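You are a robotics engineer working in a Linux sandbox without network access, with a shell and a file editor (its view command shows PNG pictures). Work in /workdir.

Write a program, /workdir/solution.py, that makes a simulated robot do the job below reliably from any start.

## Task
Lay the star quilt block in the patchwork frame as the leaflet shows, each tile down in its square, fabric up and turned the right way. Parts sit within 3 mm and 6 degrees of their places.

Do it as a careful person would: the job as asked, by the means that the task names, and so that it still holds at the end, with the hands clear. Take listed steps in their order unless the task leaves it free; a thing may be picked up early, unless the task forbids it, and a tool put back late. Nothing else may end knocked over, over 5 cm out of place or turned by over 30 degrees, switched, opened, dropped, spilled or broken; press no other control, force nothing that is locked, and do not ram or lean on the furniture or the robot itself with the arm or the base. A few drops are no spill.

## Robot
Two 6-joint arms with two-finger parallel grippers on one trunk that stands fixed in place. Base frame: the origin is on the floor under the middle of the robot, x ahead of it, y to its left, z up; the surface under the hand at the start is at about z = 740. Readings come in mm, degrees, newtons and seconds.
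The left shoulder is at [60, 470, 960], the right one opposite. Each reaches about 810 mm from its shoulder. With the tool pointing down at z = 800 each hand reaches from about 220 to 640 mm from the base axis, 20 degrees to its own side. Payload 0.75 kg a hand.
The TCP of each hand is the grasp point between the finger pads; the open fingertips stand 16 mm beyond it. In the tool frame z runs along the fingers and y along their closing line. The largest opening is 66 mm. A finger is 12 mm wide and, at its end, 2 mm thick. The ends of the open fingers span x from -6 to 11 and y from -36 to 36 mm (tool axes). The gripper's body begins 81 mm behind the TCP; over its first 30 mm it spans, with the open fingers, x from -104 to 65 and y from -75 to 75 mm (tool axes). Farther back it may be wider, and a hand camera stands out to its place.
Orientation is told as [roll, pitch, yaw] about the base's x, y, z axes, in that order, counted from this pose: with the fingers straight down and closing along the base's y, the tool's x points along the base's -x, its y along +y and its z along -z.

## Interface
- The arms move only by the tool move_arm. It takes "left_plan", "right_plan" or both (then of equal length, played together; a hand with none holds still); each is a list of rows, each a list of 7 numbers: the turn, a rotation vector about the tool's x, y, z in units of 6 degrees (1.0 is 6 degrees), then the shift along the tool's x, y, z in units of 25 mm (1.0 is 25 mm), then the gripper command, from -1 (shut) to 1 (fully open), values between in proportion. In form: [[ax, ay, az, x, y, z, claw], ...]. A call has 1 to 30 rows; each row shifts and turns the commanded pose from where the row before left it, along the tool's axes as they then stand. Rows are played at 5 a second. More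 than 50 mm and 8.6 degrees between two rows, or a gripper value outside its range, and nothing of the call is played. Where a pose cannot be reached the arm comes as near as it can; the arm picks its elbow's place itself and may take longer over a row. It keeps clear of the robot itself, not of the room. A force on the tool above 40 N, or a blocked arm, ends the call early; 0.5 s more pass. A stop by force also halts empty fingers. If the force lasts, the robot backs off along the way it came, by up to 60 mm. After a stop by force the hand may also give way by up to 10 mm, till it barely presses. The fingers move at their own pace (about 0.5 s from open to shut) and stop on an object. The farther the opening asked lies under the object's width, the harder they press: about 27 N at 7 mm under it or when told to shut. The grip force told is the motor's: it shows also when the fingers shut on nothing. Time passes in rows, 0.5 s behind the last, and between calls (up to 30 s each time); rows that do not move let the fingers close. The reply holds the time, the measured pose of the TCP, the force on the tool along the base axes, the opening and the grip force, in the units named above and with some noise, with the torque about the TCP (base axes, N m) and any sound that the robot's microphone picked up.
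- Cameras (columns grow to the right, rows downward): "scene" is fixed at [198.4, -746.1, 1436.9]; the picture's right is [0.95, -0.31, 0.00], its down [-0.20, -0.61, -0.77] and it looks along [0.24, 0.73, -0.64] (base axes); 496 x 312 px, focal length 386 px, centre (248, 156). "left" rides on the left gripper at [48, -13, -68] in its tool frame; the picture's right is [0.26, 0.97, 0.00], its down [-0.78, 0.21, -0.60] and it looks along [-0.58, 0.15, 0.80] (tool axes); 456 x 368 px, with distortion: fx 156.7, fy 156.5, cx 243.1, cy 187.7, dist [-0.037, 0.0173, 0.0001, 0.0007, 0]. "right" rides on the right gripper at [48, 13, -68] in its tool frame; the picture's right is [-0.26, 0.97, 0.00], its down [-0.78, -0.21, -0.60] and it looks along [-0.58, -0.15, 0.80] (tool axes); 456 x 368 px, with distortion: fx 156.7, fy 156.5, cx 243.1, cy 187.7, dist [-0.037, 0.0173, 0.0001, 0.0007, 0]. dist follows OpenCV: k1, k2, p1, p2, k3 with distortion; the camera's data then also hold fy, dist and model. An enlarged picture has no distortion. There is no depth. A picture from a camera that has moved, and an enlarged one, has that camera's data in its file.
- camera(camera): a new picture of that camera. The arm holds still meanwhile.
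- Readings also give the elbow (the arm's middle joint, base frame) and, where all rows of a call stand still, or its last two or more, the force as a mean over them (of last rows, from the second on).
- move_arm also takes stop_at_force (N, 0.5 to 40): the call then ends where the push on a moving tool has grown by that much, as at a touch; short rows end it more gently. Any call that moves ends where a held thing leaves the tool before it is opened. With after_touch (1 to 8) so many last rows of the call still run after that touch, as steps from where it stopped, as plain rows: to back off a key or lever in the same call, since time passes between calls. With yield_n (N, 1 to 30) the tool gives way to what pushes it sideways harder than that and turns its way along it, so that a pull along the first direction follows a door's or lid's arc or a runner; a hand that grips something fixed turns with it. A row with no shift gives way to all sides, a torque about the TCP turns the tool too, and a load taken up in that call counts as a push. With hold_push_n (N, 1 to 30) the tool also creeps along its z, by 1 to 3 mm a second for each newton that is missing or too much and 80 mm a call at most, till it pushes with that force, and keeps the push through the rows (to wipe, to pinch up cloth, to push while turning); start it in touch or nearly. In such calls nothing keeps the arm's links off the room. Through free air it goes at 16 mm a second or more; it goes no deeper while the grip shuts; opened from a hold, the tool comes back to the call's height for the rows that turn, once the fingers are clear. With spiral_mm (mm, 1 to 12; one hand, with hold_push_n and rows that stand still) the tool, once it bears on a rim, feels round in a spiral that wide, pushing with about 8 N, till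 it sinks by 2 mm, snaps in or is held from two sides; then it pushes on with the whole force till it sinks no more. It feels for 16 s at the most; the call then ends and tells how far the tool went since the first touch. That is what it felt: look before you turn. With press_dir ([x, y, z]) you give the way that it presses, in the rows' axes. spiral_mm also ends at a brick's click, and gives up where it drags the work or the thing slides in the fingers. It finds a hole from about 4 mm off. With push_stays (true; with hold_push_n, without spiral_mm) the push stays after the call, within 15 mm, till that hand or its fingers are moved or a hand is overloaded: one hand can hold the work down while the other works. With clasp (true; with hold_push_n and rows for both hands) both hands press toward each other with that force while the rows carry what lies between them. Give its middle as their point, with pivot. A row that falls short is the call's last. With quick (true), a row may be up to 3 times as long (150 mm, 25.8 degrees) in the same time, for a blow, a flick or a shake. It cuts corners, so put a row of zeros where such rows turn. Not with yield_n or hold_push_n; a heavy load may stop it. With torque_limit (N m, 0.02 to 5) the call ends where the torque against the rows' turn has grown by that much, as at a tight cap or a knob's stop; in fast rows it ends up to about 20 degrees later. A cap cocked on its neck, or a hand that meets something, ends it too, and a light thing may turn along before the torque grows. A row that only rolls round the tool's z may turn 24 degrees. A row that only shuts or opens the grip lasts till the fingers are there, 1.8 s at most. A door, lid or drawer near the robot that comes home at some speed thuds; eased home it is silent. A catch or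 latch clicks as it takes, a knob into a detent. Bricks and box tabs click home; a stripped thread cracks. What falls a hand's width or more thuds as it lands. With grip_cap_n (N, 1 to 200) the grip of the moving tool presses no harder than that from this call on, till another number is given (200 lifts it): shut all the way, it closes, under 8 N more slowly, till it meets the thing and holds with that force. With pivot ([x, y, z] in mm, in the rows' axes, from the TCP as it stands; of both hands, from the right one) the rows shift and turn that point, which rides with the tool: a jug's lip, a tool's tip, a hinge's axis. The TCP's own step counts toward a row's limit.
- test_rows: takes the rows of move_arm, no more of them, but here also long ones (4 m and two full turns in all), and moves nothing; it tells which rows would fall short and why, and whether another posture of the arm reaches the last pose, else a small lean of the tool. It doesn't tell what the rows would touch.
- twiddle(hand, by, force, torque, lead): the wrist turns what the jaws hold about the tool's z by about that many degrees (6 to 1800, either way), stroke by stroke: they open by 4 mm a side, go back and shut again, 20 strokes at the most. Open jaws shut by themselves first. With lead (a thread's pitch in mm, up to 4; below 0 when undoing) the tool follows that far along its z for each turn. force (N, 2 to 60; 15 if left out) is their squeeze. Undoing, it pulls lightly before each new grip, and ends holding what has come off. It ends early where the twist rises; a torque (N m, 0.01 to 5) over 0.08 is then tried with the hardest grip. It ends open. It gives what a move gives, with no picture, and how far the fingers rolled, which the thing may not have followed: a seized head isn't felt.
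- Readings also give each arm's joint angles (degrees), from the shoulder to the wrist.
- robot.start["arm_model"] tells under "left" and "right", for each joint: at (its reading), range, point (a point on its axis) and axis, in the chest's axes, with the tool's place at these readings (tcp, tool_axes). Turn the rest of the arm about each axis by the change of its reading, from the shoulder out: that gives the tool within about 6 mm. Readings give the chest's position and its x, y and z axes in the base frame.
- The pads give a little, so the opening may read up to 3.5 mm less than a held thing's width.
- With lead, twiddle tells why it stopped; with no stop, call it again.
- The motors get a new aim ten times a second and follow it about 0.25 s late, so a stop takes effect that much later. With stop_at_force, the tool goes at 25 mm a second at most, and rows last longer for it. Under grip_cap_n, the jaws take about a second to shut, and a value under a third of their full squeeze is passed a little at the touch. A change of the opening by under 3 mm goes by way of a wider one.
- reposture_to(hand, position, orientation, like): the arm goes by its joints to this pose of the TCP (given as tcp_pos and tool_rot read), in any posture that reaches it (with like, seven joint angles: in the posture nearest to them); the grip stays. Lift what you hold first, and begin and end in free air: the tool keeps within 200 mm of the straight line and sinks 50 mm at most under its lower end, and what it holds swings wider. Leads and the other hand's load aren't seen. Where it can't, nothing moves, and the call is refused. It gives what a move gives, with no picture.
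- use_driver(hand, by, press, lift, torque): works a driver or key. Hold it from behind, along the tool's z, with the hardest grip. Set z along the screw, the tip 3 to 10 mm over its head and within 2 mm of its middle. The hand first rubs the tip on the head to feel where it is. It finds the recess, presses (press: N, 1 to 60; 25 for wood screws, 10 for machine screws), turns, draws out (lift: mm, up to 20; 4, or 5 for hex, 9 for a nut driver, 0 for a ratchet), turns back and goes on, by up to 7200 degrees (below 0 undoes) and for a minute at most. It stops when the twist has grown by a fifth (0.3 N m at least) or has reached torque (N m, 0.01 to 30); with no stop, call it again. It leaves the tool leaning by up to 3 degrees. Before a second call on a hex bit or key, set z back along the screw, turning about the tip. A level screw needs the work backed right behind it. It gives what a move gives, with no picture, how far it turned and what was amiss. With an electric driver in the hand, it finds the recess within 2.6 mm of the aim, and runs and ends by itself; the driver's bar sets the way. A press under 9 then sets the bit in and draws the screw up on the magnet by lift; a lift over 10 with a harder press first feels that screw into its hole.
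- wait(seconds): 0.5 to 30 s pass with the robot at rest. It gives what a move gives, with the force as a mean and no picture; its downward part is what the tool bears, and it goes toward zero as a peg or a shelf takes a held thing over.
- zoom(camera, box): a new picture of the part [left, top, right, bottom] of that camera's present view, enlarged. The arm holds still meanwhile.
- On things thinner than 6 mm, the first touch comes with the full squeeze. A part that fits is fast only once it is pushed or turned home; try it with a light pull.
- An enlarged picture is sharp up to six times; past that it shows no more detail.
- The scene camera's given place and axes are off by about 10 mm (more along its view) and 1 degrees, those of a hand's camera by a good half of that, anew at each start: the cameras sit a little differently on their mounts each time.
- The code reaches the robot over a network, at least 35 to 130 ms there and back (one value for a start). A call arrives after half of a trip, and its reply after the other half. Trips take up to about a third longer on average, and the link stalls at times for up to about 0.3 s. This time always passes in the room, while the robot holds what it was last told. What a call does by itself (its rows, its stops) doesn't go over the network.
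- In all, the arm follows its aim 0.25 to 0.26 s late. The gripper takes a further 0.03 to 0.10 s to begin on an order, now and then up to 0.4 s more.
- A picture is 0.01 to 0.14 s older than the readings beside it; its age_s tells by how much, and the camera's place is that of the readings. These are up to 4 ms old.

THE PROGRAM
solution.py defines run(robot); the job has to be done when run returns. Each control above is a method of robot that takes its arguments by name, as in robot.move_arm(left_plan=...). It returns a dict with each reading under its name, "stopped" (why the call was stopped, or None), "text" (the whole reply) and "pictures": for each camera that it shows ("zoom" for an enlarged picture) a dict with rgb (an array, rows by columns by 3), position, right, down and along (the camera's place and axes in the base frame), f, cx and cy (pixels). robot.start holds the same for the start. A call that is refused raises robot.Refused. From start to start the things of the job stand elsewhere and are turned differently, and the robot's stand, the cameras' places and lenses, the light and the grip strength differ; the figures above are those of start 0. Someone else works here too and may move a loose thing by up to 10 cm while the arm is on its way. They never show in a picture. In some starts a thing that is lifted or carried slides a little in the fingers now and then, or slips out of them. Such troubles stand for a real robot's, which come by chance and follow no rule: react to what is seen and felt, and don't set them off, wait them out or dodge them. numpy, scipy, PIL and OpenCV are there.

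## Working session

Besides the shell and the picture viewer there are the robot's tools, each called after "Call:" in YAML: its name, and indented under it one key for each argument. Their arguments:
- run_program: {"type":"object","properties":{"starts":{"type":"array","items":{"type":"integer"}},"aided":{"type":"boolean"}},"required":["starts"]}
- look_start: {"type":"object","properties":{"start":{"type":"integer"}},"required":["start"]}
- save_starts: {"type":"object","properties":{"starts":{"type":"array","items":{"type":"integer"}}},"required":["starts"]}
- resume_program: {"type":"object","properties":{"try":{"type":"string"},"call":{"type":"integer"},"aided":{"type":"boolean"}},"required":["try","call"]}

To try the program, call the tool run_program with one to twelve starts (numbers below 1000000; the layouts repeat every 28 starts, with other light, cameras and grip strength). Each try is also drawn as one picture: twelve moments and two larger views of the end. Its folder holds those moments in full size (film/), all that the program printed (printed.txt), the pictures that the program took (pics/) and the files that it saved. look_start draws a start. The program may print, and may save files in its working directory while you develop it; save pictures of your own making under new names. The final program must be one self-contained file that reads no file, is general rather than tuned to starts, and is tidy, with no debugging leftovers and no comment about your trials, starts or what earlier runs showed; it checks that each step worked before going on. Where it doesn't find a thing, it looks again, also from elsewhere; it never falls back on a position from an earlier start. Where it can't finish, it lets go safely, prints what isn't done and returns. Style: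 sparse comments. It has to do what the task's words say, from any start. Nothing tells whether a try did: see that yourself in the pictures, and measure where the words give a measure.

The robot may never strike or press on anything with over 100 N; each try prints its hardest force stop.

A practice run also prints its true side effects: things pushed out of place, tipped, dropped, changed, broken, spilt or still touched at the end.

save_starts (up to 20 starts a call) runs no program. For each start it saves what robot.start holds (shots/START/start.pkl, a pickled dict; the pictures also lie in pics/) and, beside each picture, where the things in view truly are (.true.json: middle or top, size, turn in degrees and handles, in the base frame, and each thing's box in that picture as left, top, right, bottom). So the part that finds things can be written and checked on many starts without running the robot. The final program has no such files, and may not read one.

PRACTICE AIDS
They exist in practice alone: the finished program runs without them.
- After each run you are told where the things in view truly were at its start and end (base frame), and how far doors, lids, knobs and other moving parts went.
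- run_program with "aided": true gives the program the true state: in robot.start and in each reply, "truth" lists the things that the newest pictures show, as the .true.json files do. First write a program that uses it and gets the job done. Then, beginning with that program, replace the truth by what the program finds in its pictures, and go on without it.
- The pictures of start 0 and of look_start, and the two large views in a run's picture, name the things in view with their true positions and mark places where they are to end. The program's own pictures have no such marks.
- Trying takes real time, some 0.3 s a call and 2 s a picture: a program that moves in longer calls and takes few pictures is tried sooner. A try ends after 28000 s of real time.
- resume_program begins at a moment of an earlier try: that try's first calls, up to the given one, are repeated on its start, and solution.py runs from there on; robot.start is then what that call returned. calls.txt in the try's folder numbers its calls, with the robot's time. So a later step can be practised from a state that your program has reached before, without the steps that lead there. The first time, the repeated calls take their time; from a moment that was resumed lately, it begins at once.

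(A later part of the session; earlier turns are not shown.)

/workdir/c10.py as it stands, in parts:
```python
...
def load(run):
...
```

View /workdir/runs/019_start8/film.png

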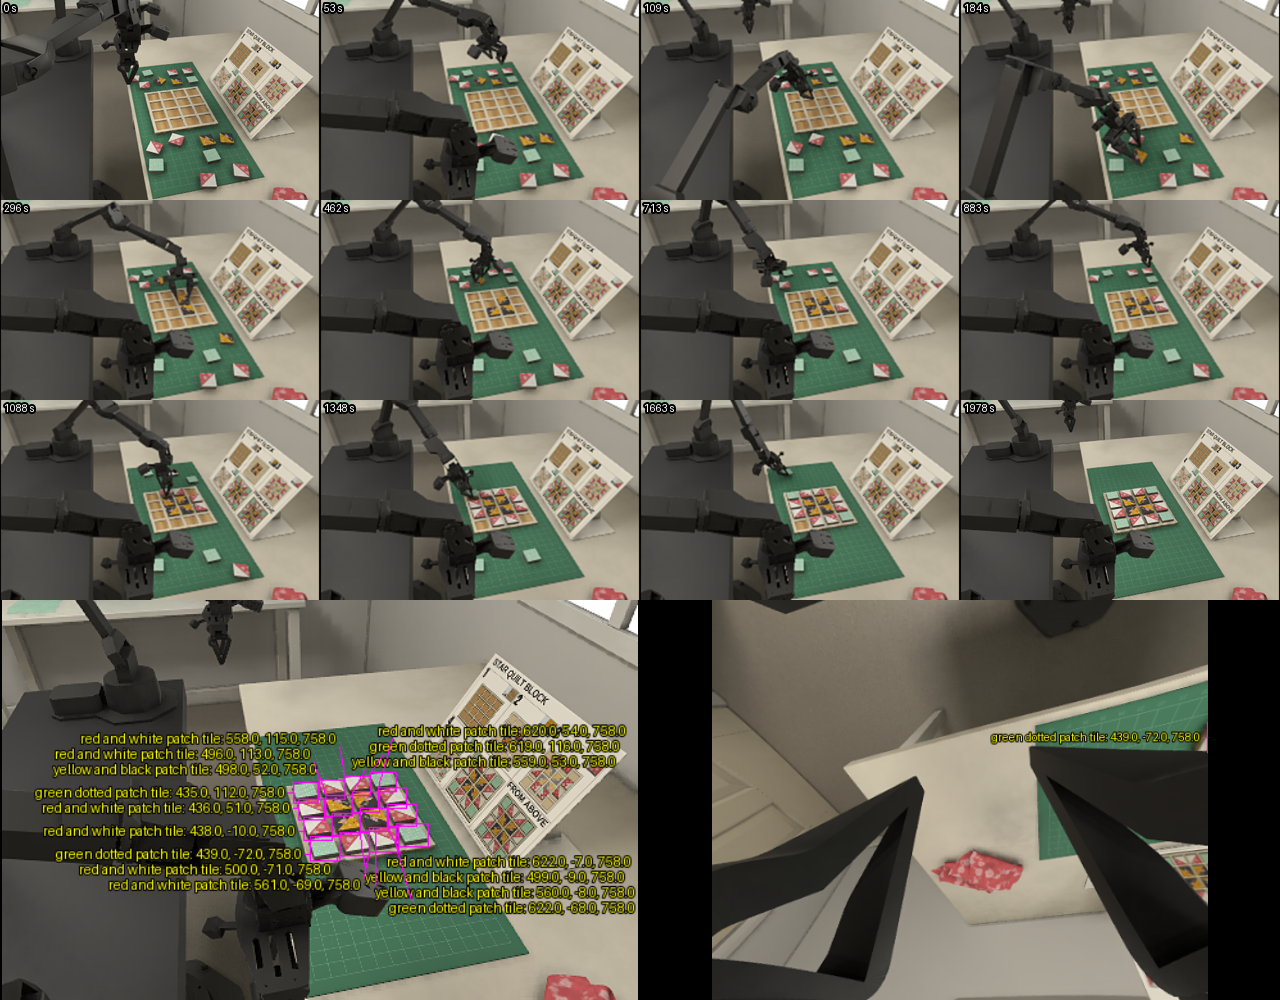

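```bash
cd /workdir && python3 - <<'E'
import pickle
L=pickle.load(open('runs/019_start8/log.pkl','rb'))
n=-1
for e in L:
    if e[0]=='look': n+=1
    if e[0]=='say' and ('put back' in e[1] or 'NOT' in e[1] or 'not seen' in e[1]): print(n,e[1])
E
python3 lg.py 019_start8 27 34 look miss note frame hold say moved
```

```text
30 put back
38 put back
63 put back
76 frame not seen 20 0.2
77 frame not seen 27 0.2
78 frame not seen 19 0.2
79 frame not seen 51 0.2
80   NOT SEATED
148 put back
156 put back
164 put back
172 put back
LOOK 27 lay3 left [-43.9  62.8  39.3   1.6  74.1 131.1] 46.7
   hold [-0.   0.1 -0.   0.   0.   0. ] 0.96 0.99 [1.  1.  0.3 0.1 0.1 0.3]
   frame [-0.   0.  -0.  -0.2 -0.1  0. ] 79 0.86 [0.1 0.1 0.1 0.1 0.1 0.1]
  lay 3 tip 0 [-0.1 -0.1 -0.   1.2  1.6 -2.4]
   miss 0 [-0.1 -0.1 -0.   1.3  1.6 -2.4]
   note 420 [ 0.2 -2.2  0.  -0.2 -0.4  0.2] 46.7 [6.6, -6.2, -2.0] 32.6 
   miss 1 [ 0.1  0.2 -0.  -1.9 -0.3 -2.8]
   note 422 [-0.1 -1.8 -0.6 -0.2  0.4 -0. ] 46.7 [11.2, -9.6, -1.9] 32.4 
   miss 2 [ 0.3  0.3  0.2 -1.7  0.3 -1.2]
   note 423 [-0.1 -1.7 -0.5 -0.   0.2  0.1] 46.7 [-2.1, 3.1, -1.4] 32.5 
   miss 3 [ 0.  -0.3 -0.4  0.5 -1.3 -1.3]
   note 425 [-0.1 -1.8 -0.1 -0.  -0.5  0.5] 46.7 [1.0, -1.9, -1.4] 33.1 
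   miss 4 [-0.  -0.  -0.2 -0.5 -0.4 -2.6]
   moved 2.7
LOOK 28 lay4 left [-43.9  62.7  39.5   1.5  74.1 130.9] 46.7
   hold [ 0. -0.  0. -0.  0.  0.] 0.96 0.99 [1.  1.  0.3 0.1 0.1 0.3]
   frame [ 0.  -0.  -0.   0.  -0.  -0.2] 70 0.76 [0.1 0.1 0.1 0.1 0.1 0.1]
  lay 4 tip 0 [-0.1 -0.1 -0.2  1.5  1.5 -2.9]
   miss 0 [-0.1 -0.1 -0.2  1.6  1.5 -2.9]
   note 426 [ 0.1 -0.9 -0.1 -0.  -0.1  0.2] 46.7 [-1.3, 1.2, 1.7] 32.6 
   miss 1 [ 0.4  0.5  0.3 -2.8  0.5 -3.1]
   note 428 [-0.2 -0.8 -0.2 -0.   0.1  0. ] 46.7 [-6.4, 6.0, 1.4] 33.1 
   miss 2 [ 0.2 -0.1 -0.1 -0.6 -0.5 -1. ]
   note 429 [-0.3 -0.8  0.   0.1 -0.   0. ] 46.7 [-5.1, 6.0, 0.5] 33.3 
   miss 3 [ 0.2 -0.2 -0.1 -0.4 -0.3 -0.8]
   moved 2.6
LOOK 29 lay5 left [-43.8  62.8  39.6   1.3  73.9 131.1] 46.7
   hold [-0.  0.  0.  0. -0. -0.] 0.96 0.99 [1.  1.  0.3 0.1 0.1 0.4]
   frame [ 0.  -0.  -0.   0.   0.1  0.2] 79 0.90 [0.1 0.1 0.1 0.1 0.1 0.1]
  lay 5 tip 0 [ 0.1 -0.3 -0.2  1.7  1.4 -0.8]
   miss 0 [ 0.1 -0.3 -0.2  1.7  1.5 -0.8]
   note 431 [ 0.1 -0.8 -0.2  0.  -0.1  0.3] 46.7 [-8.3, 7.4, 1.4] 33.1 
   miss 1 [-0.2 -0.1  0.2 -0.4 -1.3  0.1]
   note 432 [-0.1 -0.9 -0.2 -0.  -0.5 -0.3] 46.7 [-8.6, 8.3, 1.4] 32.8 
   miss 2 [-0.1 -0.3  0.2  0.3 -1.   0.7]
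   note 434 [-0.2 -0.9 -0.2  0.  -0.2 -0. ] 46.7 [-1.9, 1.6, 1.2] 32.7 
   miss 3 [ 0.3  0.1 -0.3 -1.   0.3  0.8]
   note 435 [-0.2 -0.9 -0.5  0.3  0.3 -0. ] 46.7 [-0.4, 0.8, -0.8] 33.0 
   miss 4 [ 0.1 -0.2  0.2  0.4 -0.3  2.4]
   moved 2.7
LOOK 30 lay6 left [-43.9  63.   39.8   1.4  73.5 131.2] 46.7
   hold [ 0.  0.  0. -0. -0.  0.] 0.98 0.99 [1.  1.  0.3 0.1 0.1 0.3]
   frame [-0.  -0.  -0.  -0.1 -0.1 -0.1] 52 0.90 [0.1 0.1 0.1 0.1 0.1 0.2]
  lay 6 tip 0 [-0.1 -0.3  0.1  2.2  1.5  2.4]
   miss 0 [-0.1 -0.3  0.1  2.3  1.5  2.4]
   note 437 [ 0.1 -1.  -0.5  0.2 -0.   0. ] 46.7 [1.0, -2.1, 0.1] 33.9 
   miss 1 [-0.1  0.   0.3 -0.3 -0.9  2.3]
   note 439 [-0.1 -1.  -0.5  0.1 -0.1 -0.4] 46.7 [-1.6, 0.8, 0.4] 32.6 
   miss 2 [-0.1  0.   0.2 -0.3 -0.9  2.3]
   note 440 [-0.2 -1.  -0.8  0.1  0.3 -0.2] 46.7 [-3.8, 3.6, 0.2] 32.8 
   miss 3 [ 0.2  0.2 -0.2 -1.1 -0.3  2.5]
   note 441 [-0.2 -1.3 -0.4  0.2  0.3 -0.1] 46.7 [-3.6, 4.1, -0.4] 33.4 
   miss 4 [-0.1 -0.1 -0.1  0.  -0.7  1.8]
put back
   note 443 [-0.1 -2.  -2.1  0.   0.9  0.1] 46.7 [1.5, -0.8, -4.3] 32.9 
   note 445 [ 0.  -1.2 -0.8  0.   0.2  0.1] 46.7 [-6.5, 6.3, -1.6] 32.7 
   note 450 [-0.  -2.1 -0.2 -0.2  0.1 -0.1] 46.7 [10.3, -6.5, -3.5] 32.8 
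   note 452 [-0.3 -0.9  0.2  0.1 -0.6 -0.1] 46.7 [-3.4, 1.7, 2.7] 33.5 
   miss 0 [-0.2 -0.8 -0.3  1.7 -0.8 -0.2]
   note 454 [-0.2 -0.9  0.2  0.  -0.5  0.1] 57.4 [-2.7, 2.4, 2.8] 0.1 
   note 456 [-0.1 -2.3 -0.3 -0.  -0.1  0.1] 57.4 [-0.4, -0.2, -4.2] 0.1 
   note 458 [ 0.1 -2.1 -0.  -0.1 -0.3  0.2] 57.4 [8.9, -4.9, -2.7] 0.0 
   note 460 [-0.1 -0.2 -0.3  0.1  0.1 -0.2] 57.4 [1.8, 0.3, 3.0] 0.1 
   moved 1.2
LOOK 31 pick left [-27.4  48.9  66.   -3.   76.8  14. ] 57.4
   note 462 [-0.2 -0.4 -0.2  0.1 -0.  -0.2] 57.4 [-1.8, 2.2, 1.9] 0.0 
   miss 0 [-0.3 -0.3 -0.1  1.6 -2.4  3.1]
   note 464 [-0.2 -0.8 -0.4  0.2 -0.3  0.1] 57.4 [-5.5, 2.4, 1.4] 0.0 
   miss 1 [-0.3 -0.4 -0.2  2.9 -1.   6. ]
   note 465 [-0.  -2.  -0.2 -0.  -0.2  0.4] 57.4 [-1.7, 2.3, -2.1] 0.0 
   miss 2 [-0.1  0.4  0.1 -1.5  0.6  3.2]
   note 467 [ 0.1 -0.2 -0.3 -0.1  0.3  0.3] 57.4 [1.0, -1.4, 2.3] 0.0 
   miss 0 [ 0.1 -0.   0.2  1.6  1.   0.4]
   note 468 [ 0.2 -0.6 -0.2  0.1 -0.   0.2] 57.4 [-4.7, 1.7, 1.7] 0.1 
   miss 1 [-0.1 -0.3 -0.1  2.  -0.8  3.4]
   note 470 [ 0.1 -1.6 -0.4  0.3 -0.1  0.2] 57.4 [-0.6, -0.1, -1.8] 0.0 
   miss 2 [-0.  -0.4 -0.2  1.9 -1.5  3.5]
   note 471 [-0.1 -1.9 -0.3  0.2 -0.1  0.2] 57.4 [-0.7, -0.3, -2.3] 0.1 
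   miss 3 [-0.  -0.2  0.1  0.6 -1.3  2.5]
   note 473 [-0.1 -2.1 -0.2  0.1 -0.2  0. ] 57.4 [1.4, -0.9, -3.1] 0.0 
   miss 4 [-0.1 -0.1  0.   0.2 -0.7  1.6]
   note 474 [-0.1 -2.1 -0.2  0.1 -0.2 -0. ] 46.9 [1.0, -0.9, 0.5] 33.1 
pick left 0 [501.3 229.3] 0.0 9.0 0.0 [0.  0.1 0.  0.3 0.4 1.7] w 46.9 True
   note 476 [ 0.  -1.8 -1.2 -0.   0.4  0.1] 46.9 [3.1, -1.1, -3.4] 32.9 
   note 481 [-0.1 -0.4 -1.2 -0.   0.1  0.2] 46.9 [-9.6, 8.4, 1.2] 33.2 
   note 483 [ 0.  -0.7 -0.1  0.2 -0.2 -0.1] 46.9 [0.6, -0.3, 2.0] 33.1 
   moved 2.8
LOOK 32 lay0 left [-43.9  62.1  37.7   1.3  76.5 131.9] 46.9
   hold [-0.3  0.2 -0.3 -0.8  0.6  0.4] 0.96 0.99 [1.  1.  0.3 0.1 0.1 0.3]
   frame [-0.   0.   0.  -0.2  0.1 -0. ] 136 0.94 [0.1 0.1 0.  0.1 0.1 0.1]
  lay 0 tip 0 [ -0.2  -0.1   0.3  -0.    2.9 -19. ]
   note 485 [ 0.2 -2.2  0.2  0.  -0.4  0.1] 46.9 [9.8, -11.2, -2.7] 33.1 
   miss 0 [-0.   0.2  0.1 -1.4 -0.7  0.3]
   note 487 [-0.  -0.7  0.2 -0.1 -0.4 -0.1] 46.9 [-8.9, 9.4, 3.1] 33.2 
   miss 0 [-0.3 -0.3 -0.   0.1 -2.   3.2]
   note 488 [-0.2 -1.6  0.1  0.  -0.4 -0.3] 46.9 [0.4, -0.4, -0.6] 32.7 
   miss 1 [-0.2 -0.4 -0.   0.1 -2.   3.2]
   note 490 [-0.2 -1.9  0.2 -0.1 -0.6 -0.2] 46.9 [2.7, -1.9, -1.0] 32.9 
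   miss 2 [-0.3 -0.3 -0.1  0.3 -1.6  3. ]
   note 491 [-0.3 -2.1  0.2  0.1 -0.6 -0.1] 46.9 [-1.0, 0.5, -2.5] 33.2 
   miss 3 [-0.1 -0.3 -0.1  0.8 -0.2  2.6]
   note 493 [-0.1 -2.2 -0.1  0.  -0.1  0.1] 46.9 [8.6, -9.0, -2.4] 33.3 
   miss 4 [-0.1  0.1  0.2  0.6  0.8  2.2]
   note 494 [ 0.1 -2.2  0.   0.  -0.1 -0.2] 46.9 [8.7, -7.7, -3.0] 32.7 
   miss 5 [-0.1  0.1  0.2  0.4  0.8  1.9]
   note 496 [ 0.1 -2.  -0.6 -0.1  0.5 -0. ] 46.9 [13.3, -12.9, -3.5] 32.7 
   miss 6 [-0.2  0.1 -0.1  0.8 -0.4  2.4]
   moved 2.9
LOOK 33 lay1 left [-44.1  62.7  40.5   1.6  73.  130.9] 46.9
   hold [ 0.1  0.1  0.   0.  -0.  -0. ] 0.98 0.98 [1.  1.  0.3 0.1 0.1 0.3]
   frame [ 0.  -0.1 -0.   0.1 -0.1 -0.1] 51 0.91 [0.1 0.1 0.1 0.1 0.1 0.2]
  lay 1 tip 0 [-0.2 -0.2 -0.1  3.   1.5  2.3]
   miss 0 [-0.2 -0.2 -0.1  3.   1.5  2.3]
   note 497 [ 0.1 -2.  -1.3  0.   0.7  0.2] 46.9 [12.4, -12.4, -3.5] 33.2 
   miss 1 [ 0.1  0.  -0.  -1.2 -2.9  4.4]
   note 499 [-0.  -1.9 -1.6  0.   0.9  0. ] 46.9 [5.2, -4.3, -4.3] 32.8 
   miss 2 [ 0.1  0.  -0.1  1.  -1.2  1.7]
   note 500 [-0.  -2.  -0.6  0.   0.1  0. ] 46.9 [10.6, -10.1, -3.0] 32.8 
   miss 3 [ 0.6  0.6 -0.  -1.8  1.6 -3.2]
   note 502 [-0.  -1.6 -1.4  0.1  1.   0.1] 46.9 [11.2, -9.5, -2.1] 33.3 
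   miss 4 [ 0.4  0.3 -0.   0.1 -0.1 -0.3]
   moved 2.6
LOOK 34 lay2 left [-44.   62.3  41.    1.6  72.5 130.9] 46.9
   hold [-0.1 -0.1 -0.  -0.   0.   0. ] 0.96 0.99 [1.  1.  0.3 0.1 0.1 0.3]
   frame [-0.   0.   0.   0.3  0.   0. ] 72 0.85 [0.1 0.1 0.1 0.1 0.1 0.1]
  lay 2 tip 0 [ 0.2  0.3 -0.1  1.9  2.  -0.4]
   miss 0 [ 0.2  0.3 -0.1  1.9  2.  -0.4]
   note 503 [ 0.1 -1.5 -1.6 -0.   1.   0.4] 46.9 [4.0, -4.4, -3.0] 33.3 
   miss 1 [ 0.1  0.3 -0.  -0.9 -2.5  0.2]
   note 505 [-0.1 -1.6 -1.  -0.1  0.2  0. ] 46.9 [-4.2, 4.5, -1.8] 32.9 
   miss 2 [ 0.4  0.4 -0.  -1.2 -0.4 -2.2]
   note 506 [-0.1 -1.6 -0.9 -0.2  0.4  0. ] 46.9 [4.0, -3.3, -1.8] 32.9 
   miss 3 [ 0.4  0.4  0.1 -0.2  0.7 -2.5]
   note 508 [-0.1 -1.4 -0.8 -0.2  0.3  0. ] 46.9 [-6.6, 7.0, -1.2] 33.1 
   miss 4 [ 0.4  0.4  0.1 -0.2  0.7 -3.2]
   note 509 [-0.  -0.5 -0.6  0.1  0.1  0. ] 46.9 [-1.4, 1.1, 2.9] 33.4 
   miss 5 [ 0.8  0.4  0.  -0.4  2.4 -3.7]
   note 510 [ 0.1 -0.3 -0.6  0.2  0.6  0.3] 46.9 [-0.2, -0.6, 2.1] 32.7 
   miss 6 [ 0.6  0.4 -0.  -0.9  0.8 -1.8]
   note 512 [ 0.  -0.8 -0.4  0.2  0.   0.2] 46.9 [-8.2, 8.5, 0.9] 32.7 
   miss 7 [-0.2 -0.3 -0.   1.1 -2.2  2.4]
   note 513 [-0.1 -0.9 -0.4  0.1  0.1  0.1] 46.9 [-5.8, 5.6, 1.2] 33.1 
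   miss 8 [ 0.2  0.3 -0.  -0.7 -0.3  3. ]
   moved 2.7
```

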